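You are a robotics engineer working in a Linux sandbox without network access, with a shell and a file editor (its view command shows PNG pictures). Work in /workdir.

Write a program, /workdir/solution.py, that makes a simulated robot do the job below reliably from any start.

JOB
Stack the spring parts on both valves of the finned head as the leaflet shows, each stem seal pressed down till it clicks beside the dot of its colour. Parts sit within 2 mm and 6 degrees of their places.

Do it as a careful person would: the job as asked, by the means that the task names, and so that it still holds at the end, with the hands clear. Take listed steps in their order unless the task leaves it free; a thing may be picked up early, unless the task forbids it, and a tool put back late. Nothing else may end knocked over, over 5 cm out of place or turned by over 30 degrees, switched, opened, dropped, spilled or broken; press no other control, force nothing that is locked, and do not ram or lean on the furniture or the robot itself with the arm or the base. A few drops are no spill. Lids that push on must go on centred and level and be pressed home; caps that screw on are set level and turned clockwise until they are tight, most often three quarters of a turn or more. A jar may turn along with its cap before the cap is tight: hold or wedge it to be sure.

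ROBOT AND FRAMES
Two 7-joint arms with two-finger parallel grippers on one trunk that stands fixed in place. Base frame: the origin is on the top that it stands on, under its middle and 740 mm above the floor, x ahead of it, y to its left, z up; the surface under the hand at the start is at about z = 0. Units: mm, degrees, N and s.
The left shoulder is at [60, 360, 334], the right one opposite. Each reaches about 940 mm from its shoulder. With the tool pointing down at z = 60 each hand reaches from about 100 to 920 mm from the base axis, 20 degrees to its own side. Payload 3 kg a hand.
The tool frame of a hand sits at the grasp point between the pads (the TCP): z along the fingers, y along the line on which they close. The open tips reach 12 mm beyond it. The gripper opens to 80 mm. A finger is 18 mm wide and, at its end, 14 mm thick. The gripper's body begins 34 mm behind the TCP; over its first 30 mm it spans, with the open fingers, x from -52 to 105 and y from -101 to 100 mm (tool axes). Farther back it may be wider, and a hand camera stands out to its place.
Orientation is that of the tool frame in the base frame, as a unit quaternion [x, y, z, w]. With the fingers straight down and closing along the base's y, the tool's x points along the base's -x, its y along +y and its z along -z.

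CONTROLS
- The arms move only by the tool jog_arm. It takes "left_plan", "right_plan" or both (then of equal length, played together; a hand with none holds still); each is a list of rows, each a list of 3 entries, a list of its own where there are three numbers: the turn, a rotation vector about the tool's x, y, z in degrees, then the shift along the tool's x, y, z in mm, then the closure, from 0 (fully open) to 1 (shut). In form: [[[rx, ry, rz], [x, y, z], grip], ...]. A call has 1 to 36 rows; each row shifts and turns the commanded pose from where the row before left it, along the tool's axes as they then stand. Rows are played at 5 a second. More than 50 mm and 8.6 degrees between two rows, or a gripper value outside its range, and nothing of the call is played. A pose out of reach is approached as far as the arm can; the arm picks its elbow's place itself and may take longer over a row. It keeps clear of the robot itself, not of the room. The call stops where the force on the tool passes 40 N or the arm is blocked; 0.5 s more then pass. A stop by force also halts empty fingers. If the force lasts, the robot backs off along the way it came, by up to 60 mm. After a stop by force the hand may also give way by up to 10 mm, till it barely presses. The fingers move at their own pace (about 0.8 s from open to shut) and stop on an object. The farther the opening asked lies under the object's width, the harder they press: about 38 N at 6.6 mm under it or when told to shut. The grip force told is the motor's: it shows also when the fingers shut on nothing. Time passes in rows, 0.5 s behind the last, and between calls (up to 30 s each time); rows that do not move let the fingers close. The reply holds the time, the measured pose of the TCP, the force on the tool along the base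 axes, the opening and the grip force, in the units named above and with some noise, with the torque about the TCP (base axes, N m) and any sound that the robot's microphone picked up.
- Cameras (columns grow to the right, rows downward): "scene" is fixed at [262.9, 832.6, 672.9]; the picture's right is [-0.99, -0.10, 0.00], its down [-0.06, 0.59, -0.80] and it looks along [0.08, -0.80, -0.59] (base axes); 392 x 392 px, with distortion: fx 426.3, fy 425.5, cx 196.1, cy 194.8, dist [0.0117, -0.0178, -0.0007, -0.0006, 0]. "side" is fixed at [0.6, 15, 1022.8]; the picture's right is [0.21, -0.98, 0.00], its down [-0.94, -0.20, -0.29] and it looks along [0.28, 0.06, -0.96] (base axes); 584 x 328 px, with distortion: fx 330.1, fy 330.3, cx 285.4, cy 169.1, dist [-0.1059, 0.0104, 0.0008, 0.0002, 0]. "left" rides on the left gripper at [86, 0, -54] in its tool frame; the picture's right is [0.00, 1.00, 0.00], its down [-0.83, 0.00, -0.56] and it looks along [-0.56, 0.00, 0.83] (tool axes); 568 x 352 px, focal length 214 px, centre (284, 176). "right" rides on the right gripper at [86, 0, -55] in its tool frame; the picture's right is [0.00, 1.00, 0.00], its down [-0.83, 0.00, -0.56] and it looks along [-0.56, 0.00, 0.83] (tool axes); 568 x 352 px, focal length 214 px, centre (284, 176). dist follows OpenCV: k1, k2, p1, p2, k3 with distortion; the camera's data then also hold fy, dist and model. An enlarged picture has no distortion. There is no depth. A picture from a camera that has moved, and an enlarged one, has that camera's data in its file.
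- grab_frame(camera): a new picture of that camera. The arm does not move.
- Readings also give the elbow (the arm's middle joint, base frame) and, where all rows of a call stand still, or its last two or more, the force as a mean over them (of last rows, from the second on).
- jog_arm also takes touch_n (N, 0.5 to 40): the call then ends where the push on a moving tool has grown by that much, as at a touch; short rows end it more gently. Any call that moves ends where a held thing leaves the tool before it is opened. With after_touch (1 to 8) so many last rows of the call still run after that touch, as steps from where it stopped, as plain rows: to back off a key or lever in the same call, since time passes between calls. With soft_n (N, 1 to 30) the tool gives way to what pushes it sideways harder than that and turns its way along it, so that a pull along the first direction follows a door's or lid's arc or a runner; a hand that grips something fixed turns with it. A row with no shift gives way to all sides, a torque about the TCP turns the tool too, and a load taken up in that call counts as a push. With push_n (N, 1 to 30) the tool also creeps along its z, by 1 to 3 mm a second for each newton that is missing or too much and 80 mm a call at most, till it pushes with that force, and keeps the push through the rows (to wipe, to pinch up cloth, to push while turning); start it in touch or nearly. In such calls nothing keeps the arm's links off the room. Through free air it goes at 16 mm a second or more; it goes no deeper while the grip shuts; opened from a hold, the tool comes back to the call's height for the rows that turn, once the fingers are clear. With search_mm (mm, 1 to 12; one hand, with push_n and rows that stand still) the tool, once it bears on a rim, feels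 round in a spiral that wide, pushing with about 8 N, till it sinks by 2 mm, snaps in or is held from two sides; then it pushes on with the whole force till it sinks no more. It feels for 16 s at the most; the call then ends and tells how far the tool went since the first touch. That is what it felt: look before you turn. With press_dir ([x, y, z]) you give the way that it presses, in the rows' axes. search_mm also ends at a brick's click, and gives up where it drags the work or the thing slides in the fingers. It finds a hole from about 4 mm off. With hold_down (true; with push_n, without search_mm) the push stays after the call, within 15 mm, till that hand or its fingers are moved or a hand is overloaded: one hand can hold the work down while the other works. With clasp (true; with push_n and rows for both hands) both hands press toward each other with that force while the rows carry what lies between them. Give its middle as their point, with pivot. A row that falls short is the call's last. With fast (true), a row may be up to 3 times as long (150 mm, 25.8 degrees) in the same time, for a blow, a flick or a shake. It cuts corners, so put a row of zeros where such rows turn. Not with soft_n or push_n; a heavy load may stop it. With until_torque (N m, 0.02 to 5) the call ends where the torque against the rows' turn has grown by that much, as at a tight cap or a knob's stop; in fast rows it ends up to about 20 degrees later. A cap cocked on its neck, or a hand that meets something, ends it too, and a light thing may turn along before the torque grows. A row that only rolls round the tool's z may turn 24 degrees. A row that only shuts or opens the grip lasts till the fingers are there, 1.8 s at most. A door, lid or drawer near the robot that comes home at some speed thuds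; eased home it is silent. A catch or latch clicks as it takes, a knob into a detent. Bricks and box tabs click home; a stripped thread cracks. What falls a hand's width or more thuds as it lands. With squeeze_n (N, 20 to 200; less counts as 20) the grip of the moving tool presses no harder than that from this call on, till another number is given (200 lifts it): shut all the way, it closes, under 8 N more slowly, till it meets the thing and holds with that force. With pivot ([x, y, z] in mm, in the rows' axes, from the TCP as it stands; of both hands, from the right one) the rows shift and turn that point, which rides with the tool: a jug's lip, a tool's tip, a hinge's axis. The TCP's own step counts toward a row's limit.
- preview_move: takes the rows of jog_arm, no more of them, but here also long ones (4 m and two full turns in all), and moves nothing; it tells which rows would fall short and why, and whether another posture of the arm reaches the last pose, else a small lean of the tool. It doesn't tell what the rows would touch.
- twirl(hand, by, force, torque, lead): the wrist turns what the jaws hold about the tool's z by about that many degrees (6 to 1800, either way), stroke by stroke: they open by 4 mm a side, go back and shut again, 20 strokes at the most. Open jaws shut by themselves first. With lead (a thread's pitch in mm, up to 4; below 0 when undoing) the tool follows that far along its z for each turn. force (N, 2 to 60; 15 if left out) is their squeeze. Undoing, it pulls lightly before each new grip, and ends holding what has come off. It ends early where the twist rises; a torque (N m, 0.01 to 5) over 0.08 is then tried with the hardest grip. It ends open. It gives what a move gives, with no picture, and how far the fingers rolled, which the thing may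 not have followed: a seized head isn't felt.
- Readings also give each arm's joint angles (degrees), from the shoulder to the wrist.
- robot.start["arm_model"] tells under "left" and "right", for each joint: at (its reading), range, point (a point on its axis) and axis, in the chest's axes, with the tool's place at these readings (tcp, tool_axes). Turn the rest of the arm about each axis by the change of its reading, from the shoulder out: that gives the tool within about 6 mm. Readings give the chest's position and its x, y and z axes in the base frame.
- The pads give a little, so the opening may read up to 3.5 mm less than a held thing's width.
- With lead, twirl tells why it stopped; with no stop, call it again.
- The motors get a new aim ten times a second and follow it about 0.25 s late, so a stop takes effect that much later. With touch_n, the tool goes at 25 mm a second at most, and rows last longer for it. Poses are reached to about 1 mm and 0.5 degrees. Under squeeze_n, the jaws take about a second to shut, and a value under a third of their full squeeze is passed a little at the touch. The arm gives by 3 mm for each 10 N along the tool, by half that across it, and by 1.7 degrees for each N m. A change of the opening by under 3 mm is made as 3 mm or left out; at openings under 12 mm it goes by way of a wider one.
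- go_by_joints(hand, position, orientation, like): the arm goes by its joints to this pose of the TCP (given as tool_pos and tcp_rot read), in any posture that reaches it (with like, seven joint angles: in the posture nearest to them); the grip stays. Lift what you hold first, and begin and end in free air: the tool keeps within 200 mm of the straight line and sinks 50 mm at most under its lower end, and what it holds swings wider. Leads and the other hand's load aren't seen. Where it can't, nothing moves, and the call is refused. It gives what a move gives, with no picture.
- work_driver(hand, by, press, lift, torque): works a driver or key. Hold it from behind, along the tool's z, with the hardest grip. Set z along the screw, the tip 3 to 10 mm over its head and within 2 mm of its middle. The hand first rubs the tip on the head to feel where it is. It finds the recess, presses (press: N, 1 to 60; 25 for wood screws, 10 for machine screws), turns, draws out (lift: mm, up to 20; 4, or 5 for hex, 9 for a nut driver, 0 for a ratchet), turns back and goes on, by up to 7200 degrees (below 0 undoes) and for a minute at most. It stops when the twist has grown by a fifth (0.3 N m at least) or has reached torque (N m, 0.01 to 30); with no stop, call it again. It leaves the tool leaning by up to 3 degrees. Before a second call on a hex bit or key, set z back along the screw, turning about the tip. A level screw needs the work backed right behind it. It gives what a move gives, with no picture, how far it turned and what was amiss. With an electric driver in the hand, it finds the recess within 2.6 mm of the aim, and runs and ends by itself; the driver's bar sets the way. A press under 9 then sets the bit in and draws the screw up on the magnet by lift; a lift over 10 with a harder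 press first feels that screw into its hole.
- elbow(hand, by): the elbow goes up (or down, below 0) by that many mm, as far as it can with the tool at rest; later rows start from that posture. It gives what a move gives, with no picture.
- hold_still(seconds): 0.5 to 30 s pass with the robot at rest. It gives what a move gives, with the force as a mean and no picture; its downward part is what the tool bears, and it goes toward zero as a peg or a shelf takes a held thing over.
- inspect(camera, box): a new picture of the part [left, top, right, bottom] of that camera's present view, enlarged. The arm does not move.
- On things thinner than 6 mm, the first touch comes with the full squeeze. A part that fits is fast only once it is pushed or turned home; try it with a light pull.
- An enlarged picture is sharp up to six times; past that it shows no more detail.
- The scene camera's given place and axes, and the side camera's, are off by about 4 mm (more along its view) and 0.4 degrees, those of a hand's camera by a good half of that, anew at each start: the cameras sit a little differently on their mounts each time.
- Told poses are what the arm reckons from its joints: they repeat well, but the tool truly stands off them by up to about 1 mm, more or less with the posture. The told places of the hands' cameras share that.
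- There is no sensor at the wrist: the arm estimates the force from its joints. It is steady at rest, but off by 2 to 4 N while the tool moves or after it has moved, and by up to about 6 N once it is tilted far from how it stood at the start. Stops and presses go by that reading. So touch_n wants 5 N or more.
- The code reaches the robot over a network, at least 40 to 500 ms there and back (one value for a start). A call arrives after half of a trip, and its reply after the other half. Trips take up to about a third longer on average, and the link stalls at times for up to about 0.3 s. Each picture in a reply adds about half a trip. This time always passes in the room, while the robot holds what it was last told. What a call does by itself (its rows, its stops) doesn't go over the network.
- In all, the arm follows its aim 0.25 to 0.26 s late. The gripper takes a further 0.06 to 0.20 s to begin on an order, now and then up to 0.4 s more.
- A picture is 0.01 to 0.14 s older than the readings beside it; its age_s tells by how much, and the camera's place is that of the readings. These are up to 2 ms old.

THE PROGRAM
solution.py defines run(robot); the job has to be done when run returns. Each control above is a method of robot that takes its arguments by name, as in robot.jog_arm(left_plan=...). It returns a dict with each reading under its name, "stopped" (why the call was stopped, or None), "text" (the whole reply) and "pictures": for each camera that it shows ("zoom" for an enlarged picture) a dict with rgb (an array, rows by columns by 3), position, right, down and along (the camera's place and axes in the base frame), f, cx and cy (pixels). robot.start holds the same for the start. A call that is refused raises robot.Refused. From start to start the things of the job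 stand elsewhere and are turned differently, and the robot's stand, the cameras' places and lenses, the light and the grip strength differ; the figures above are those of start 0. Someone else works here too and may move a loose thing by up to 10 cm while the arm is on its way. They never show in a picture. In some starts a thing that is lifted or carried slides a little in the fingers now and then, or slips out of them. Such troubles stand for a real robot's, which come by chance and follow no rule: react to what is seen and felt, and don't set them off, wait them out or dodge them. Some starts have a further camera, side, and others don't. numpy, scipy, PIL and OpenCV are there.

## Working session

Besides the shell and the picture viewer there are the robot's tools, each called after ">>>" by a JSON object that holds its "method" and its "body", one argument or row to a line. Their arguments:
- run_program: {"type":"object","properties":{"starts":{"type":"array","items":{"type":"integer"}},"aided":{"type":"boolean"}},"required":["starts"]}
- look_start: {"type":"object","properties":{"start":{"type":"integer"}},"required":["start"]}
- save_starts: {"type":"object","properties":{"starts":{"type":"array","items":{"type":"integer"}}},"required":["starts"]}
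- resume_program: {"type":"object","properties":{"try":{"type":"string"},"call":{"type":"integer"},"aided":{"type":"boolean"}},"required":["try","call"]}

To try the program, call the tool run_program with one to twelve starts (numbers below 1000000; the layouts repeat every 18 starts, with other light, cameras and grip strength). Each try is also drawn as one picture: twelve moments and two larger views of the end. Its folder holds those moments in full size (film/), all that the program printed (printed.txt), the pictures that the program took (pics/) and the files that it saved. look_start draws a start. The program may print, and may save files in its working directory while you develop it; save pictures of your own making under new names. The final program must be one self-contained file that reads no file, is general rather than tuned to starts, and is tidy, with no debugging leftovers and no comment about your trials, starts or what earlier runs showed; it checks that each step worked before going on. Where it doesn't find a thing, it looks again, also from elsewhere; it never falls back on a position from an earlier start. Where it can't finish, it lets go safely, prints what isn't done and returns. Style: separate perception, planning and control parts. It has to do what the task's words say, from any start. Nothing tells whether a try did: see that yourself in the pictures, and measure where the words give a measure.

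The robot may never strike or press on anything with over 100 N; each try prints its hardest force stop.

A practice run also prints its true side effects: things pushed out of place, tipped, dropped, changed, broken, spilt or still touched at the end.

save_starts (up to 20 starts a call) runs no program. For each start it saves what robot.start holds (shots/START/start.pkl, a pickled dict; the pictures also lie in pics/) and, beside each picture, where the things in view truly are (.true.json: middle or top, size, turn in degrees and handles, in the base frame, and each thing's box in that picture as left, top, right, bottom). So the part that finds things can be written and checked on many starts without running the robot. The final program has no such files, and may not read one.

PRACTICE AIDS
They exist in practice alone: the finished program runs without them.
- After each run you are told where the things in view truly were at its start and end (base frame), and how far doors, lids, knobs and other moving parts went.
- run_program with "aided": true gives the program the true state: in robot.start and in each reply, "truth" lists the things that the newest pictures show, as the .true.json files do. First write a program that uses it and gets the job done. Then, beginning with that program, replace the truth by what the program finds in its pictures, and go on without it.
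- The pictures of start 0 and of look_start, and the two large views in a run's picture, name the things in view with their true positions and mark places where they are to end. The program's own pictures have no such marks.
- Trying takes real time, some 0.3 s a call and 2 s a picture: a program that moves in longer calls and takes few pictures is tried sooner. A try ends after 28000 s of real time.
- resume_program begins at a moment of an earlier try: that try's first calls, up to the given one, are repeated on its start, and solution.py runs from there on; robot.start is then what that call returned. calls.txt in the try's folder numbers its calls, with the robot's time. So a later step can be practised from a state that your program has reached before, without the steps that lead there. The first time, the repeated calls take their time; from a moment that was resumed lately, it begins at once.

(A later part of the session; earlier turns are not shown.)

```bash
cd /workdir && wc -l src/*.py && cat mk.sh && cat src/a_geometry.py src/b_models.py
```

```text
  108 src/a_geometry.py
  251 src/b_models.py
  430 src/c_fit.py
  404 src/d_plan.py
  162 src/e_arm.py
  396 src/f_job.py
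  102 src/z_dev.py
 1853 total
#!/bin/sh
# mk.sh final | mk.sh [chance of an injected drop per carry]
cd /workdir
if [ "$1" = final ]; then cat src/[a-y]_*.py > solution.py; else cat src/[a-z]_*.py | sed "s/__INJECT__/${1:-0}/; s/__WHICH__/$2/; s/__STEPS__/${3:-:}/" > solution.py; fi
python -c "import solution" && wc -l solution.py
"""Stack the spring parts on both valves of the finned head.

The leaflet's order is: seats, stem seals (each pressed till it clicks, beside the dot of its
colour), inner springs, outer springs, retainers.

The file has five parts: geometry, the models of the things, perception (pictures to poses),
planning (poses to clear ways) and control (the arms, and the job itself).
Units are mm, degrees, N and s. Poses are in the base frame unless a name says otherwise.
"""
from contextlib import suppress
from dataclasses import dataclass
from functools import cached_property
from itertools import combinations, product

import cv2
import numpy as np
from scipy.optimize import least_squares
from scipy.spatial.transform import Rotation


# ======================================================================================
# Geometry
# ======================================================================================

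X, Y, Z = np.eye(3)


def vec(*values):
    return np.array(values, float)


def unit(v):
    return v / np.maximum(np.linalg.norm(v, axis=-1, keepdims=True), 1e-9)


def norm(v):
    return float(np.linalg.norm(v))


def turn(rotvec):
    """The rotation matrix of a rotation vector in degrees."""
    return Rotation.from_rotvec(np.radians(rotvec)).as_matrix()


def rotvec(matrix):
    return np.degrees(Rotation.from_matrix(matrix).as_rotvec())


def swing(a, b):
    """The smallest rotation that takes the unit vector a to b."""
    axis = np.cross(a, b)
    return turn(unit(axis) * np.degrees(np.arctan2(norm(axis), a @ b)))


def angle_between(a, b):
    return float(np.degrees(np.arccos(np.clip(a @ b, -1, 1))))


def bearing(v):
    return float(np.degrees(np.arctan2(v[1], v[0])))


def wrapped(angle):
    return (angle + 180.0) % 360.0 - 180.0


def grid(xs, ys, zs):
    return np.array(list(product(xs, ys, zs)), float)


def spread(low, high, step):
    return np.linspace(low, high, int(np.ceil((high - low) / step)) + 1)


class Pose:
    """A rigid frame. pose @ other chains two frames; pose @ points carries points out of it."""

    def __init__(self, p=(0, 0, 0), R=None):
        self.p = np.array(p, float)
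        self.R = np.eye(3) if R is None else np.array(R, float)

    def __matmul__(self, other):
        if isinstance(other, Pose):
            return Pose(self.R @ other.p + self.p, self.R @ other.R)
        return np.asarray(other, float) @ self.R.T + self.p

    def inv(self):
        return Pose(-self.R.T @ self.p, self.R.T)

    def shifted(self, by):
        return Pose(self.p + by, self.R)

    def turned(self, by):
        """Turned about its own origin by a rotation vector in the outer frame."""
        return Pose(self.p, turn(by) @ self.R)

    @property
    def axis(self):
        return self.R[:, 2]

    @property
    def lean(self):
        """The angle between its z and the vertical."""
        return angle_between(self.axis, Z)

    def flipped(self):
        return Pose(self.p, self.R * (1, -1, -1))


# ======================================================================================
# Models. Each shape tells which points are inside it and which edges it shows to an eye,
# both in its own frame.
# ======================================================================================

def circle(radius, centre, count):
    """Points on a level circle, and the tangents there."""
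    a = np.arange(count) * 2 * np.pi / count
    c, s, zero = np.cos(a), np.sin(a), np.zeros(count)
    return centre + radius * np.stack([c, s, zero], 1), np.stack([-s, c, zero], 1)


def joined(curves):
    return tuple(np.concatenate(parts) for parts in zip(*curves))


class Shape:
    """It lies within a cylinder of its radius and height about its frame's origin."""

    @property
    def extent(self):
        return float(np.hypot(self.radius, self.height / 2))

    @cached_property
    def hull(self):
        return np.concatenate([circle(self.radius, z * Z, 16)[0] for z in spread(-self.height / 2, self.height / 2, 8)])

    @property
    def is_flat(self):
        return self.height < self.radius


class Turned(Shape):
    """A solid of revolution, from its section: corners (radius, z), z from its underside."""

    GRAIN = 0.05
    spins, reversible = (0,), False

    def __init__(self, section):
        section = np.array(section, float)
        self.radius, self.height = section[:, 0].max(), np.ptp(section[:, 1])
        self.section = section - (0, self.height / 2)
        size = np.ceil(vec(self.height, self.radius) / self.GRAIN).astype(int) + 2
        filled = cv2.fillPoly(np.zeros(size, np.uint8), [np.rint(section / self.GRAIN).astype(np.int32)], 1)
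        self.filled = cv2.erode(filled, np.ones((3, 3)), borderValue=0).astype(bool)
        self.wall = np.sort(self.section[self.section[:, 0] == self.radius, 1])

    def inside(self, q):
        row = np.rint((q[..., 2] + self.height / 2) / self.GRAIN).astype(int)
        col = np.rint(np.hypot(q[..., 0], q[..., 1]) / self.GRAIN).astype(int)
        rows, cols = self.filled.shape
        return self.filled[np.clip(row, 0, rows - 1), np.clip(col, 0, cols - 1)]

    def edges(self, eye, up):
        curves = [circle(r, z * Z, int(16 + 3.5 * r)) for r, z in self.section]
        distance = np.hypot(eye[0], eye[1])
        if np.ptp(self.wall) > 5 and distance > 2 * self.radius:
            for side in (-1, 1):
                a = np.arctan2(eye[1], eye[0]) + side * np.arccos(self.radius / distance)
                line = [(self.radius * np.cos(a), self.radius * np.sin(a), z)
                        for z in np.arange(self.wall[0] + 0.5, self.wall[1])]
                curves.append((np.array(line), np.tile(Z, (len(line), 1))))
        return joined(curves)

    def skin(self, eye):
        """Points amid its faces."""
        middles = (self.section + np.roll(self.section, 1, 0)) / 2
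        lengths = np.linalg.norm(self.section - np.roll(self.section, 1, 0), axis=1)
        return np.concatenate([circle(r, z * Z, int(r * length / 2) + 1)[0]
                               for (r, z), length in zip(middles, lengths)])


class Coil(Shape):
    """A right-handed spring. The wire's middle line climbs by rise; its end turns climb less."""

    spins, reversible = tuple(range(0, 360, 20)), True

    def __init__(self, radius, height, middle, wire, turns, rise, end_turns, end_rise, shiny=False):
        self.radius, self.height, self.middle, self.wire = radius, height, middle, wire
        self.turns, self.shiny, self.wall = turns, shiny, vec(-height / 2, height / 2)
        self.knots = (vec(0, end_turns, turns - end_turns, turns),
                      vec(0, end_rise, rise - end_rise, rise) - rise / 2)
        t = np.arange(0.02, turns, 1 / 37)
        self.line = self.at(t)
        self.tangents = unit(self.at(t + 0.01) - self.at(t - 0.01))

    def at(self, t):
        a = 2 * np.pi * t
        return np.stack([self.middle * np.cos(a), self.middle * np.sin(a), np.interp(t, *self.knots)], -1)

    def inside(self, q):
        phase = np.arctan2(q[..., 1], q[..., 0]) / (2 * np.pi) % 1
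        t = np.rint(np.interp(q[..., 2], *self.knots[::-1]) - phase) + phase
        t += 1.0 * (t < 0) - 1.0 * (t > self.turns)
        across = np.hypot(q[..., 0], q[..., 1]) - self.middle
        return np.hypot(across, q[..., 2] - np.interp(t, *self.knots)) < 0.93 * self.wire

    def edges(self, eye, up):
        out = unit(np.cross(self.tangents, eye - self.line))
        out, line, tangents = joined([(side * out, self.line, self.tangents) for side in (-1, 1)])
        keep = (out @ up > -0.2) | (not self.shiny)     # a shiny wire's underside mirrors the ground
        return (line + self.wire * out)[keep], tangents[keep]

    def skin(self, eye):
        return self.line + self.wire * unit(eye - self.line)


class Boxes(Shape):
    """Boxes along the frame's axes, each as its ranges in x, y and z."""

    def __init__(self, ranges):
        ranges = np.sort(np.array(ranges, float), axis=2)
        self.middles, self.halves = ranges.mean(2), np.ptp(ranges, axis=2) / 2
        signs = np.array([(x, y, z) for x in (-1, 1) for y in (-1, 1) for z in (-1, 1)])
        self.corners = (self.middles[:, None] + signs * self.halves[:, None]).reshape(-1, 3)
        self.radius, self.height = np.linalg.norm(self.corners, axis=1).max(), 0.0

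    def inside(self, q):
        return np.all(np.abs(q[..., None, :] - self.middles) < self.halves, -1).any(-1)

    def distance(self, q):
        beyond = np.abs(q[..., None, :] - self.middles) - self.halves
        return (np.linalg.norm(np.maximum(beyond, 0), axis=-1) + np.minimum(beyond.max(-1), 0)).min(-1)


TIP, PAD = 12.0, 9.0                            # the fingers' reach beyond the TCP, and half their width
FULL_OPENING = 80.0
HAND_BODY = [((-32, 32), (-102, 102), (-100, -34)),
             ((-53, 0), (-45, 45), (-100, -42)),
             ((0, 107), (-40, 40), (-110, -45)),
             ((-60, 60), (-60, 60), (-280, -100))]


def finger_boxes(opening, travel=0.0):
    """The room that the fingers take up as each shuts by that travel."""
    half = opening / 2
    return [box for side in (-1, 1) for box in (
        ((-PAD - 0.3, PAD + 0.3), side * vec(half - travel - 0.4, half + 14.5), (-7, TIP + 0.3)),
        ((-11, 11), side * vec(half - travel + 7, half + 28), (-37, -7)))]


DECK_Z = 58.0                                   # the head's top face over the table
STEM_TOP = 49.0                                 # over the deck
VALVES = {"red": vec(29, 0, 0), "green": vec(-29, 0, 0)}
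DOTS = {colour: valve + (0, -26, 0.15) for colour, valve in VALVES.items()}
LEAFLET_WIDTH, LEAFLET_TOP = 420.0, vec(135, 0, 265)    # its top, from the middle of its front foot


class Head(Shape):
    """The finned head: origin amid the deck, x from the green valve to the red one."""

    radius, height = 34.0, 100.0
    holes = [vec(x, y, -0.35) for x in (-48, 48) for y in (-27, 27)]

    def inside(self, q):
        r, z = np.hypot(np.abs(q[..., 0]) - VALVES["red"][0], q[..., 1]), q[..., 2]
        return (z > 0) & (z < STEM_TOP + 1) & (r < np.where(z < 15, 7, 4.5))

    def edges(self, eye, up):
        return joined([circle(5.3, dot, 48) for dot in DOTS.values()]
                      + [circle(2.97, hole, 20) for hole in self.holes])


HEAD = Head()


@dataclass(frozen=True, eq=False)
class Kind:
    """A kind of part. Heights are those of its middle."""
    name: str
    shape: object
    tint: object        # how well a colour (red over green, green over blue, lightness) suits it
    least_tint: float
    stock_z: float      # its height in its tray
    hold: float         # how far over its middle the TCP grips it
    bite: float         # the least length of its wall that the pads need
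    share: float        # how far up from its middle the fingers may reach when they pass it on
    take: float         # how far over its middle the other hand's TCP then grips it
    entry: float        # its height over the deck when it comes to the first close fit
    release: float      # its height over the deck when the fingers let it go
    drop: float         # how far short of that they may let it go
    place: float        # its height over the deck when it is in place
    slack: float = 1.8  # how far from that height it may seem to be
    clarity: float = 1  # how well its edges show
    soft: bool = False  # it squashes in a firm grip, unless there is a peg in it


def seal_kind(colour, tint):
    section = [(6.1, 0), (7.47, 0), (7.47, 8.5), (7, 9.9), (6.2, 11.2), (5.75, 12), (3.55, 12), (3.55, 7), (6.1, 7)]
    return Kind(f"{colour} stem seal", Turned(section), tint, 0.25, stock_z=11, hold=8, bite=3.5, share=-1.2,
                take=11.6, entry=48, release=13, drop=8, place=13, soft=True)


SEAT = Kind("spring seat",
            Turned([(6.2, 0), (15.45, 0), (15.45, 2.5), (11.08, 2.5), (11.08, 4), (10.08, 5), (6.2, 5)]),
            lambda u, v, light: np.minimum(v - u, 0.3) + np.minimum(light + 0.1, 0), -0.3,
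            stock_z=15.5, hold=8, bite=1.2, share=4, take=8, entry=16.5, release=2.5, drop=2.5, place=2.5)
SEALS = {"red": seal_kind("red", lambda u, v, light: u - np.abs(v)),
         "green": seal_kind("green", lambda u, v, light: -u + np.minimum(v, 0))}
INNER = Kind("inner spring", Coil(11, 35, 9.67, 1.0, 7.0, 32.15, 0.9, 1.47, shiny=True),
             lambda u, v, light: 0.5 - np.abs(u) - np.abs(v), 0.15,
             stock_z=22.5, hold=10, bite=8, share=-4, take=13, entry=36.5, release=22.5, drop=4, place=22.5,
             slack=4.5, clarity=0.8)
OUTER = Kind("outer spring", Coil(15, 40, 13.09, 1.73, 5.6, 37.3, 1.08, 3.4),
             lambda u, v, light: np.minimum(-v, 0.1 - u), 0.2,
             stock_z=25, hold=12, bite=8, share=-4, take=13, entry=60, release=22.5, drop=4, place=22.5)
RETAINER = Kind("spring retainer",
                Turned([(3.9, 0), (8.5, 0), (8.5, 6), (14.43, 6), (14.43, 8.5), (14.05, 9), (5.13, 9)]),
                lambda u, v, light: -0.5 * light - np.abs(u + 0.1) - np.abs(v + 0.05), -0.33,
                stock_z=15.5, hold=10, bite=1.5, share=7, take=10, entry=53.5, release=45.5, drop=2.5, place=41)


class Tray(Shape):
    """A tray: origin under its middle, x along it. Rows of two pegs hold the parts."""

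    HALF, RIM, FLOOR = vec(90, 65), 10.0, 5.0
    radius, height = 0.0, 0.0

    def __init__(self, *rows):
        """Each row is its x, its kinds, and the radius and the top of each step of its pegs."""
        self.slots = [(vec(x, y, 0), kinds) for x, kinds, _ in rows for y in (-28, 28)]
        self.steps = [(vec(x, y, top), radius) for x, _, steps in rows for y in (-28, 28) for radius, top in steps]

    def inside(self, q):
        return np.zeros(q.shape[:-1], bool)

    def outline(self, inset, corner):
        """Points and tangents along the rim's top, that far in from its outside, but for the corners."""
        curves = []
        for (along, across), side in product(((0, 1), (1, 0)), (-1, 1)):
            t, tangent = np.arange(corner - self.HALF[along], self.HALF[along] - corner + 1, 2.5), np.eye(3)[along]
            points = t[:, None] * tangent + side * (self.HALF[across] - inset) * np.eye(3)[across] + self.RIM * Z
            curves.append((points, np.tile(tangent, (len(t), 1))))
        return joined(curves)

    def edges(self, eye, up):
        return joined([self.outline(0, 12), self.outline(3, 12)] + [circle(r, top, 20) for top, r in self.steps])

    def points(self):
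        """Points on all that stands out of its floor."""
        return np.concatenate([self.outline(0, 3)[0], self.outline(3, 3)[0]]
                              + [circle(r, top, 16)[0] for top, r in self.steps])


TRAYS = [Tray((-55, [SEAT], [(10, 13), (5.7, 18)]), (0, list(SEALS.values()), [(5.3, 10), (3, 17)]),
              (55, [RETAINER], [(7.5, 11), (3, 18)])),
         Tray((-35, [INNER], [(7.6, 15)]), (35, [OUTER], [(10.3, 15)]))]

STEPS = [(kind or SEALS[colour], colour) for kind in (SEAT, None, INNER, OUTER, RETAINER) for colour in VALVES]
```

```bash
cd /workdir && cat src/c_fit.py
```

```text
# ======================================================================================
# Perception
# ======================================================================================

def sample(image, uv, how=cv2.INTER_LINEAR):
    uv = np.atleast_2d(uv).astype(np.float32)
    grid = uv if uv.ndim == 3 else uv[:, None]
    values = cv2.remap(image, grid[..., 0], grid[..., 1], how, borderMode=cv2.BORDER_REPLICATE)
    return values if uv.ndim == 3 else values[:, 0]


def told_camera(picture):
    axes = np.array([picture["right"], picture["down"], picture["along"]], float).T
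    left, _, right = np.linalg.svd(axes)
    return Pose(picture["position"], left @ right)


class View:
    """A hand camera's picture, with the pose of the camera."""

    def __init__(self, picture, correction=Pose(), cast=(0, 0), screens=()):
        self.rgb = np.asarray(picture["rgb"], np.float32)
        self.cast = cast                        # the colour that white things have
        self.f = float(picture["f"])
        self.centre = vec(picture["cx"], picture["cy"]) - 0.5
        self.told = told_camera(picture)
        self.camera = self.told @ correction
        self.screens = list(screens)            # (shape, pose) of things that hide others

    def project(self, points):
        q = (np.asarray(points, float) - self.camera.p) @ self.camera.R
        return self.centre + self.f * q[..., :2] / np.maximum(q[..., 2:], 1e-3)

    def rays(self, uv):
        xy = (np.asarray(uv, float) - self.centre) / self.f
        return np.concatenate([xy, np.ones_like(xy[..., :1])], -1) @ self.camera.R.T

    def on_level(self, uv, z):
        """Where the rays of these pixels meet the height z."""
        rays = self.rays(uv)
        return self.camera.p + rays * (z - self.camera.p[2]) / np.minimum(rays[..., 2:], -1e-3)

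    def depth(self, points):
        return (points - self.camera.p) @ self.camera.axis

    def scale(self, point):
        """Pixels per mm at this point."""
        return self.f / max(self.depth(point), 1.0)

    def pull(self, points, directions):
        """How fast the points' pixels go along these picture directions as the points move."""
        slant = -np.sum(directions * (self.project(points) - self.centre), 1, keepdims=True)
        return np.hstack([self.f * directions, slant]) @ self.camera.R.T / self.depth(points)[:, None]

    def shows(self, uv, margin=3):
        size = self.rgb.shape[1::-1]
        return np.all((uv > margin) & (uv < np.subtract(size, margin + 1)), axis=-1)

    @cached_property
    def smooth(self):
        return cv2.GaussianBlur(self.rgb, (0, 0), 0.7)

    @cached_property
    def edge_field(self):
        """Per pixel, the edge's normal as a doubled angle; its length nears 1 at clear edges."""
        gx, gy = (cv2.Sobel(self.smooth, cv2.CV_32F, *d, scale=1 / 8) for d in ((1, 0), (0, 1)))
        xx, yy, xy = (gx * gx).sum(2), (gy * gy).sum(2), (gx * gy).sum(2)
        size = np.sqrt(xx + yy) + 1e-3
        return np.dstack([xx - yy, 2 * xy]) / (size * (size + 8))[..., None]

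    def blot_out(self, points):
        """Take no notice of the edges within the outline of these points."""
        cv2.fillConvexPoly(self.edge_field, cv2.convexHull(self.project(points).astype(np.int32)), (0, 0))

    @cached_property
    def colours(self):
        """Per pixel, the logarithms of red over green, of green over blue and of the lightness."""
        r, g, b = np.log(self.rgb + 12).transpose(2, 0, 1)
        return np.dstack([r - g - self.cast[0], g - b - self.cast[1], g - np.log(140)]).astype(np.float32)


def colour_cast(view, tool, opening):
    """The colour of the white links behind the fingers."""
    patches = [(9, side * (opening / 2 + 18) + y, z - 18) for side, y, z in product((-1, 1), range(-2, 3), range(-2, 3))]
    return np.median(sample(view.colours, view.project(tool @ patches)), 0)[:2]


def hidden(points, eye, screens):
    """Which points lie behind one of the screens, a list of (shape, pose), for this eye."""
    covered = np.zeros(len(points), bool)
    for shape, pose in screens:
        into = pose.inv()
        start = into @ points
        ray = unit(into @ eye - start)
        nearest = -np.sum(start * ray, 1)
        half = np.sqrt(np.maximum(shape.extent ** 2 - np.sum(start ** 2, 1) + nearest ** 2, 0))
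        near, far = np.maximum(nearest - half, 0.3), nearest + half
        ask = np.flatnonzero((half > 0) & (far > near) & ~covered)
        steps = near[ask, None] + (far - near)[ask, None] * np.linspace(0, 1, 40) ** 1.3
        covered[ask] = shape.inside(start[ask, None] + steps[..., None] * ray[ask, None]).any(1)
    return covered


def visible_edges(shape, pose, view):
    """The model's edge points that the view should show, their pixels and their normals there."""
    points, tangents = shape.edges(pose.inv() @ view.camera.p, pose.R[2])
    points, tangents = pose @ points, tangents @ pose.R.T
    uv = view.project(points)
    keep = view.shows(uv) & ~hidden(points, view.camera.p, [(shape, pose)] + view.screens)
    along = unit(view.project(points + 0.1 * tangents) - uv)
    return points[keep], uv[keep], along[keep, ::-1] * (1, -1)


def snap(view, uv, normals, reach):
    """The signed distance to the best edge within reach along each normal, and its weight."""
    step, span = 0.25, 3
    s = np.arange(-reach - (span + 1) * step, reach + (span + 1.5) * step, step)
    profile = sample(view.smooth, uv[:, None] + s[None, :, None] * normals[:, None], cv2.INTER_CUBIC)
    slope = np.linalg.norm(profile[:, 2 * span:] - profile[:, :-2 * span], axis=2) / (2 * span * step)
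    before, here, after = slope[:, :-2], slope[:, 1:-1], slope[:, 2:]
    s = s[span + 1:-span - 1]
    peaks = np.where((here >= before) & (here > after), here, 0)
    k, best = np.arange(len(uv)), (np.sqrt(peaks) / (1 + (s / reach) ** 2)).argmax(1)
    a, b, c = before[k, best], here[k, best], after[k, best]
    offset = s[best] + step * np.clip(0.5 * (a - c) / np.minimum(a - 2 * b + c, -1e-6), -1, 1)
    return offset, peaks[k, best] ** 2 / (peaks[k, best] ** 2 + 6.0 ** 2)


def leeway(shift, turns, axes=np.eye(3)):
    """The covariance of a pose that may be off by these shifts and turns along the given axes."""
    both = np.kron(np.eye(2), axes)
    return both @ np.diag(np.square(np.concatenate([np.broadcast_to(shift, 3), np.broadcast_to(turns, 3)]))) @ both.T


def refine(shape, pose, views, guess, doubt):
    """Move the model till its edges lie on the pictures' edges.

    Doubt is the guess's leeway; the model may also spin about its own axis.
    """
    stiffness = np.linalg.inv(doubt + leeway(0, (0, 0, 15), guess.R))
    for reach in (3.5, 3, 2.5, 2, 1.5, 1.5):
        rows, gaps, trust = [np.zeros((0, 6))], [[]], [[]]
        for view in views:
            points, uv, normals = visible_edges(shape, pose, view)
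            if len(points):
                offset, weight = snap(view, uv, normals, reach)
                pull = view.pull(points, normals)
                rows.append(np.hstack([pull, np.radians(np.cross(points - pose.p, pull))]))
                gaps.append(offset)
                trust.append(weight)
        rows, gaps, trust = np.concatenate(rows), np.concatenate(gaps), np.concatenate(trust)
        drift = np.concatenate([pose.p - guess.p, rotvec(pose.R @ guess.R.T)])
        step = np.zeros(6)
        for _ in range(5):
            weight = 0.3 * trust / (1 + ((gaps - rows @ step) / (0.5 * reach)) ** 2) ** 2
            step = np.linalg.solve(rows.T * weight @ rows + stiffness, rows.T * weight @ gaps - stiffness @ drift)
        pose = pose.shifted(step[:3]).turned(step[3:])
    return pose


def support(shape, pose, view):
    """For each of the model's visible edge points, from 0 to 1: how clearly the picture has it, too."""
    _, uv, normals = visible_edges(shape, pose, view)
    if len(uv) < 25:
        return np.zeros(25)
    slack = max(1.0, 0.2 * view.scale(pose.p))
    offset, weight = snap(view, uv, normals, 1.5 * slack)
    field = sample(view.edge_field, uv + offset[:, None] * normals)
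    aligned = np.sum(unit(field) * doubled(normals), 1)
    return weight * np.clip(aligned, 0, 1) ** 2 * np.exp(-(offset / slack) ** 2 / 2)


def agreement(shape, pose, *views):
    return float(np.mean([support(shape, pose, view).mean() for view in views]))


def doubled(normals):
    return np.stack([normals[:, 0] ** 2 - normals[:, 1] ** 2, 2 * normals[:, 0] * normals[:, 1]], 1)


@dataclass
class Fit:
    pose: Pose
    score: float


def best_of(fits, count):
    return sorted(fits, key=lambda fit: -fit.score)[:count]


def slide(shape, guesses, view, reach, doubt, sharpness=2.5):
    """For each guess, the best fit within reach mm in the picture, blurred to that many pixels per mm."""
    scale = view.scale(guesses[0].p)
    shrink = min(1.0, sharpness / scale)
    margin = int(reach * scale * shrink) + 1
    field = cv2.resize(view.edge_field, None, fx=shrink, fy=shrink, interpolation=cv2.INTER_AREA)
    field = np.pad(cv2.GaussianBlur(field, (0, 0), 0.7), [(margin, margin + 2)] * 2 + [(0, 0)])
    fits = []
    for guess in guesses:
        _, uv, normals = visible_edges(shape, guess, view)
        if len(uv) < 25:
            fits.append(Fit(guess, 0.0))
            continue
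        cells = np.rint((uv + 0.5) * shrink - 0.5).astype(int)
        (left, top), (right, bottom) = cells.min(0), cells.max(0) + 1
        pattern = np.zeros((bottom - top, right - left, 2), np.float32)
        np.add.at(pattern, (cells[:, 1] - top, cells[:, 0] - left), doubled(normals) / len(uv))
        scores = cv2.matchTemplate(field[top:bottom + 2 * margin, left:right + 2 * margin], pattern, cv2.TM_CCORR)
        _, score, _, best = cv2.minMaxLoc(scores)
        pull, spread = view.pull(np.tile(guess.p, (2, 1)), np.eye(2)), doubt[:3, :3]
        shift = spread @ pull.T @ np.linalg.solve(pull @ spread @ pull.T, (vec(*best) - margin) / shrink)
        fits.append(Fit(guess.shifted(shift), score))
    return fits


def locate(shape, guesses, view, reach, doubt, tries=4):
    """The best fit of the model near any of the guesses."""
    rough = sorted(zip(slide(shape, guesses, view, reach, doubt), guesses), key=lambda pair: -pair[0].score)
    poses = [refine(shape, fit.pose, [view], guess, doubt) for fit, guess in rough[:tries]]
    return best_of([Fit(pose, agreement(shape, pose, view)) for pose in poses], 1)[0]


def triangulate(shape, guesses, views, reach, sharpness):
    """For each guess, the fit where its matches in two views meet."""
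    eyes = np.array([view.camera.p for view in views])
    fits = []
    for pair in zip(*[slide(shape, guesses, view, reach, leeway(1, 1), sharpness) for view in views]):
        rays = unit(np.array([fit.pose.p for fit in pair]) - eyes)
        lengths = np.linalg.lstsq(rays.T * (1, -1), eyes[1] - eyes[0], rcond=None)[0]
        ends = eyes + rays * lengths[:, None]
        score = np.mean([fit.score for fit in pair]) / (1 + (norm(ends[1] - ends[0]) * sharpness / 6) ** 2)
        fits.append(Fit(Pose(ends.mean(0), pair[0].pose.R), score))
    return fits


def attitudes(shape):
    """Orientations all round, close enough together that one of them looks like the thing."""
    return [turn(Z * direction) @ turn(Y * tilt) @ turn(Z * spin)
            for tilt in range(0, 91 if shape.reversible else 181, 15)
            for direction in np.linspace(0, 360, 1 + int(24 * np.sin(np.radians(tilt))), endpoint=False)
            for spin in shape.spins[::6]]


def pin_down(shape, spot, views):
    """The best fit, in two views, of a part that lies near the spot in any attitude."""
    fits = triangulate(shape, [Pose(spot, R) for R in attitudes(shape)], views, 18, 1.3)
    for count, angle, reach, sharpness in ((14, 7, 3, 1.8), (6, 4, 2, 2.5), (4, 2, 2, 2.5)):
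        turns = [turn(vec(x, y, 0) * angle) for x, y in product((0, -1, 1), repeat=2)]
        fits = [best_of(triangulate(shape, [Pose(fit.pose.p, fit.pose.R @ R) for R in turns], views, reach, sharpness), 1)[0]
                for fit in best_of(fits, count)]
    starts = [fit for rough in best_of(fits, 3)
              for fit in best_of(triangulate(shape, spun(shape, rough.pose), views, 6, 2.5), 2)]
    pose = max((refine(shape, fit.pose, views, fit.pose, leeway(2, 6)) for fit in starts),
               key=lambda pose: agreement(shape, pose, *views))
    pose = pose if shape.reversible else right_side_up(shape, pose, views)
    return Fit(pose, agreement(shape, pose, *views))


def right_side_up(shape, pose, views):
    """The pose, or the pose turned over. A plain face fits either side, so it counts which explains more."""
    over = pose.flipped().shifted(pose.axis * shape.wall.sum())
    return max(pose, refine(shape, over, views, over, leeway(2, 6)),
               key=lambda pose: sum(np.sum(support(shape, pose, view) - 0.3) for view in views))


def spun(shape, pose):
    """The pose, turned about its own axis in all the ways in which the shape looks different."""
    return [pose.turned(pose.axis * spin) for spin in shape.spins]


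def tint_of(kind, pose, view):
    """How well the colour on the model's visible faces suits the kind."""
    points = pose @ kind.shape.skin(pose.inv() @ view.camera.p)
    uv = view.project(points)
    keep = view.shows(uv) & ~hidden(points, view.camera.p, [(kind.shape, pose)] + view.screens)
    return float(np.percentile(kind.tint(*sample(view.colours, uv[keep]).T), 60)) if keep.any() else -np.inf


def recognised(kind, fit, views, least):
    """The fit's pose, or None if its edges or its colour don't suit a part of this kind."""
    tint = max(tint_of(kind, fit.pose, view) for view in views)
    return fit.pose if fit.score > least * kind.clarity and tint > kind.least_tint else None


def settled(shape, pose):
    """The pose, but right end up if both ends are alike, and level if it is nearly so."""
    if shape.reversible and pose.lean > 90:
        pose = pose.flipped()
    level = Z * np.sign(pose.axis[2])
    return Pose(pose.p, swing(pose.axis, level) @ pose.R) if angle_between(pose.axis, level) < 5 else pose


class Map:
    """A picture's colours laid out on a level plane, in cells of CELL mm."""

    CELL = 2.0
    XS, YS = np.arange(60, 600, CELL), np.arange(-520, 520, CELL)

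    def __init__(self, view, z):
        x, y = np.meshgrid(self.XS, self.YS, indexing="ij")
        self.view, self.points = view, np.dstack([x, y, np.full_like(x, z)])
        uv = view.project(self.points)
        self.seen = view.shows(uv)
        self.colours = sample(view.colours, uv).transpose(2, 0, 1)
        self.detail = sample(cv2.GaussianBlur(np.linalg.norm(view.edge_field, axis=2), (0, 0), 1.0), uv)

    def spots(self, tint, radius, leaflet, count, by_detail=False):
        """The places, in front of the leaflet, that suit the tint better than all around them does.

        By detail, plain faces of that tint don't count.
        """
        suit = np.maximum(tint(*self.colours), 0) * (2 * self.detail if by_detail else 1)
        blurred = cv2.GaussianBlur(suit, (0, 0), 0.45 * radius / self.CELL)
        reach = int((1.6 * radius + 6) / self.CELL)
        ring = cv2.circle(np.zeros((2 * reach + 1,) * 2, np.uint8), (reach, reach), reach, 1)
        contrast = blurred - cv2.dilate(blurred, ring)
        peaks = (contrast == cv2.dilate(contrast, np.ones_like(ring))) & (contrast > 0.015) & self.seen
        peaks &= ~on_leaflet(self.view, self.points, leaflet)
        order = np.argsort(-contrast[peaks])[:count]
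        return self.points[peaks][order], contrast[peaks][order]


def on_leaflet(view, points, leaflet):
    """Which points are in line with the leaflet, whose drawings look like the parts."""
    eye, rays = leaflet.inv() @ view.camera.p, (points - view.camera.p) @ leaflet.R
    normal = np.cross(LEAFLET_TOP, Y)
    hits = eye - rays * ((eye @ normal) / np.minimum(rays @ normal, -1e-6))[..., None]
    return (hits[..., 2] > -3) & (np.abs(hits[..., 1]) < LEAFLET_WIDTH / 2 + 8) & (rays @ normal < 0)


def on_head(view, points, head):
    """Which points are in line with the head."""
    levels = [head.inv() @ view.on_level(view.project(points), z) for z in (points[:, 2:], DECK_Z - 8)]
    return np.any([np.all(np.abs(q[:, :2]) < (68, 53), 1) for q in levels], 0)


def likely_spots(view, kind, head, leaflet, known, by_detail=False):
    """Where the colours hint at a part of this kind, on the table or on the head, other than the known parts."""
    spots, _ = Map(view, kind.stock_z).spots(kind.tint, kind.shape.radius, leaflet, 16, by_detail)
    spots = spots[~hidden(spots, view.camera.p, view.screens)]
    raised = view.on_level(view.project(spots), DECK_Z + kind.shape.height / 2)
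    spots = np.where(on_head(view, spots, head)[:, None], raised, spots)
    return [spot for spot in spots if all(
        norm(np.cross(part.pose.p - spot, unit(spot - view.camera.p))) > 0.9 * part.kind.shape.extent for part in known)]


def leaflet_scores(view, table, frame, feet, margin):
    """For each place of the leaflet's foot: is the table's colour before it and beside it, and none on it?"""
    def share(ups, alongs):
        points = np.array([max(up, 0) * unit(LEAFLET_TOP) + min(up, 0) * X + along * Y for up in ups for along in alongs])
        uv = view.project(feet[:, None] + points @ frame.T)
        seen = view.shows(uv)
        cols, rows = np.rint(uv * seen[..., None]).astype(int).transpose(2, 0, 1)
        return np.where(seen, table[rows, cols], 0.5).mean(1)

    half = LEAFLET_WIDTH / 2
    across = np.linspace(margin - half, half - margin, 21)
    ends = share([margin, 20], [-half - margin, half + margin])
    return share([-margin], across) + ends - 2 * share([margin, 40, 80], across) - share([20, 40], across[::20])


def find_leaflet(view):
    """The pose of the leaflet's front foot, or None."""
    plan = Map(view, 0.0)
    warmth = view.colours[..., 0] + view.colours[..., 1]
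    table = np.clip(4 * warmth / np.median((plan.colours[0] + plan.colours[1])[plan.seen]) - 2, 0, 1)
    feet, angles = plan.points[::4, ::8].reshape(-1, 3), np.arange(-45, 46, 3)
    for margin in (12, 6, 3):
        scores = np.array([leaflet_scores(view, table, turn(Z * angle), feet, margin) for angle in angles])
        row, col = np.unravel_index(scores.argmax(), scores.shape)
        steps = np.linspace(-1, 1, 9) * margin
        best = Fit(Pose(feet[col], turn(Z * angles[row])), scores[row, col])
        feet, angles = best.pose.p + grid(steps, steps, [0]), angles[row] + steps / 4
    return best.pose if best.score > 1.5 else None


def head_guesses(view, leaflet):
    """Poses of the head from pairs of a red and a green spot that lie as far apart as its dots."""
    plan = Map(view, DECK_Z)
    spots = [zip(*plan.spots(SEALS[colour].tint, 5.3, leaflet, 12)) for colour in ("red", "green")]
    pairs = []
    for (red, a), (green, b) in product(*spots):
        misfit = abs(norm(red - green) - norm(DOTS["red"] - DOTS["green"]))
        if misfit < 6:
            frame = turn(Z * bearing(red - green))
            middle = (red + green) / 2 - frame @ (DOTS["red"] + DOTS["green"]) / 2
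            pairs.append((min(a, b) / (1 + (misfit / 4) ** 2), Pose(middle, frame)))
    return [pose for _, pose in sorted(pairs, key=lambda pair: -pair[0])]


def fit_head(view, guess, reach, height_doubt):
    guesses = [guess.turned(Z * angle) for angle in np.arange(-0.6 * reach, 0.6 * reach + 0.1, 1.5)]
    fit = locate(HEAD, guesses, view, reach, leeway((20, 20, height_doubt), 0.01), tries=2)
    return fit.pose if fit.score > 0.45 else None


def tray_guesses(tray, parts):
    """Poses of the tray that have parts on pegs of their kinds; first those that have the most."""
    seats = [(part.pose.p * (1, 1, 0), slot) for part in parts for slot, kinds in tray.slots
             if part.kind in kinds and part.pose.lean < 5]
    guesses = []
    for (a, slot_a), (b, slot_b) in combinations(seats, 2):
        if norm(a - b) > 40 and abs(norm(a - b) - norm(slot_a - slot_b)) < 3:
            frame = turn(Z * (bearing(b - a) - bearing(slot_b - slot_a)))
            guesses.append(Pose((a + b - frame @ (slot_a + slot_b)) / 2, frame))
    return sorted(guesses, key=lambda pose: sum(min(norm(pose @ slot - place), 5) for place, slot in seats))


def calibrate(sightings):
    """Where a hand's camera truly sits, from sightings (view, head) of the head standing still.

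    Gives the correction to the told camera pose, and how far in mm the sightings still disagree.
    """
    dots = np.array(list(DOTS.values()))
    seen = [(view, view.project(head @ dots), view.scale(head.p)) for view, head in sightings]

    def misfits(x):
        correction, head = Pose(x[:3], turn(x[3:6])), Pose((x[6], x[7], DECK_Z), turn(Z * x[8]))
        gaps = []
        for view, uv, scale in seen:
            q = (view.told @ correction).inv() @ (head @ dots)
            gaps.append((view.centre + view.f * q[:, :2] / q[:, 2:] - uv).ravel() / scale)
        return np.concatenate(gaps)

    head = sightings[-1][1]
    start = vec(0, 0, 0, 0, 0, 0, head.p[0], head.p[1], bearing(head.R[:, 0]))
    x = least_squares(lambda x: np.concatenate([misfits(x) / 0.12, x[:3] / 2.5, x[3:6] / 0.25]), start).x
    return Pose(x[:3], turn(x[3:6])), float(np.sqrt(np.mean(misfits(x) ** 2)))
```

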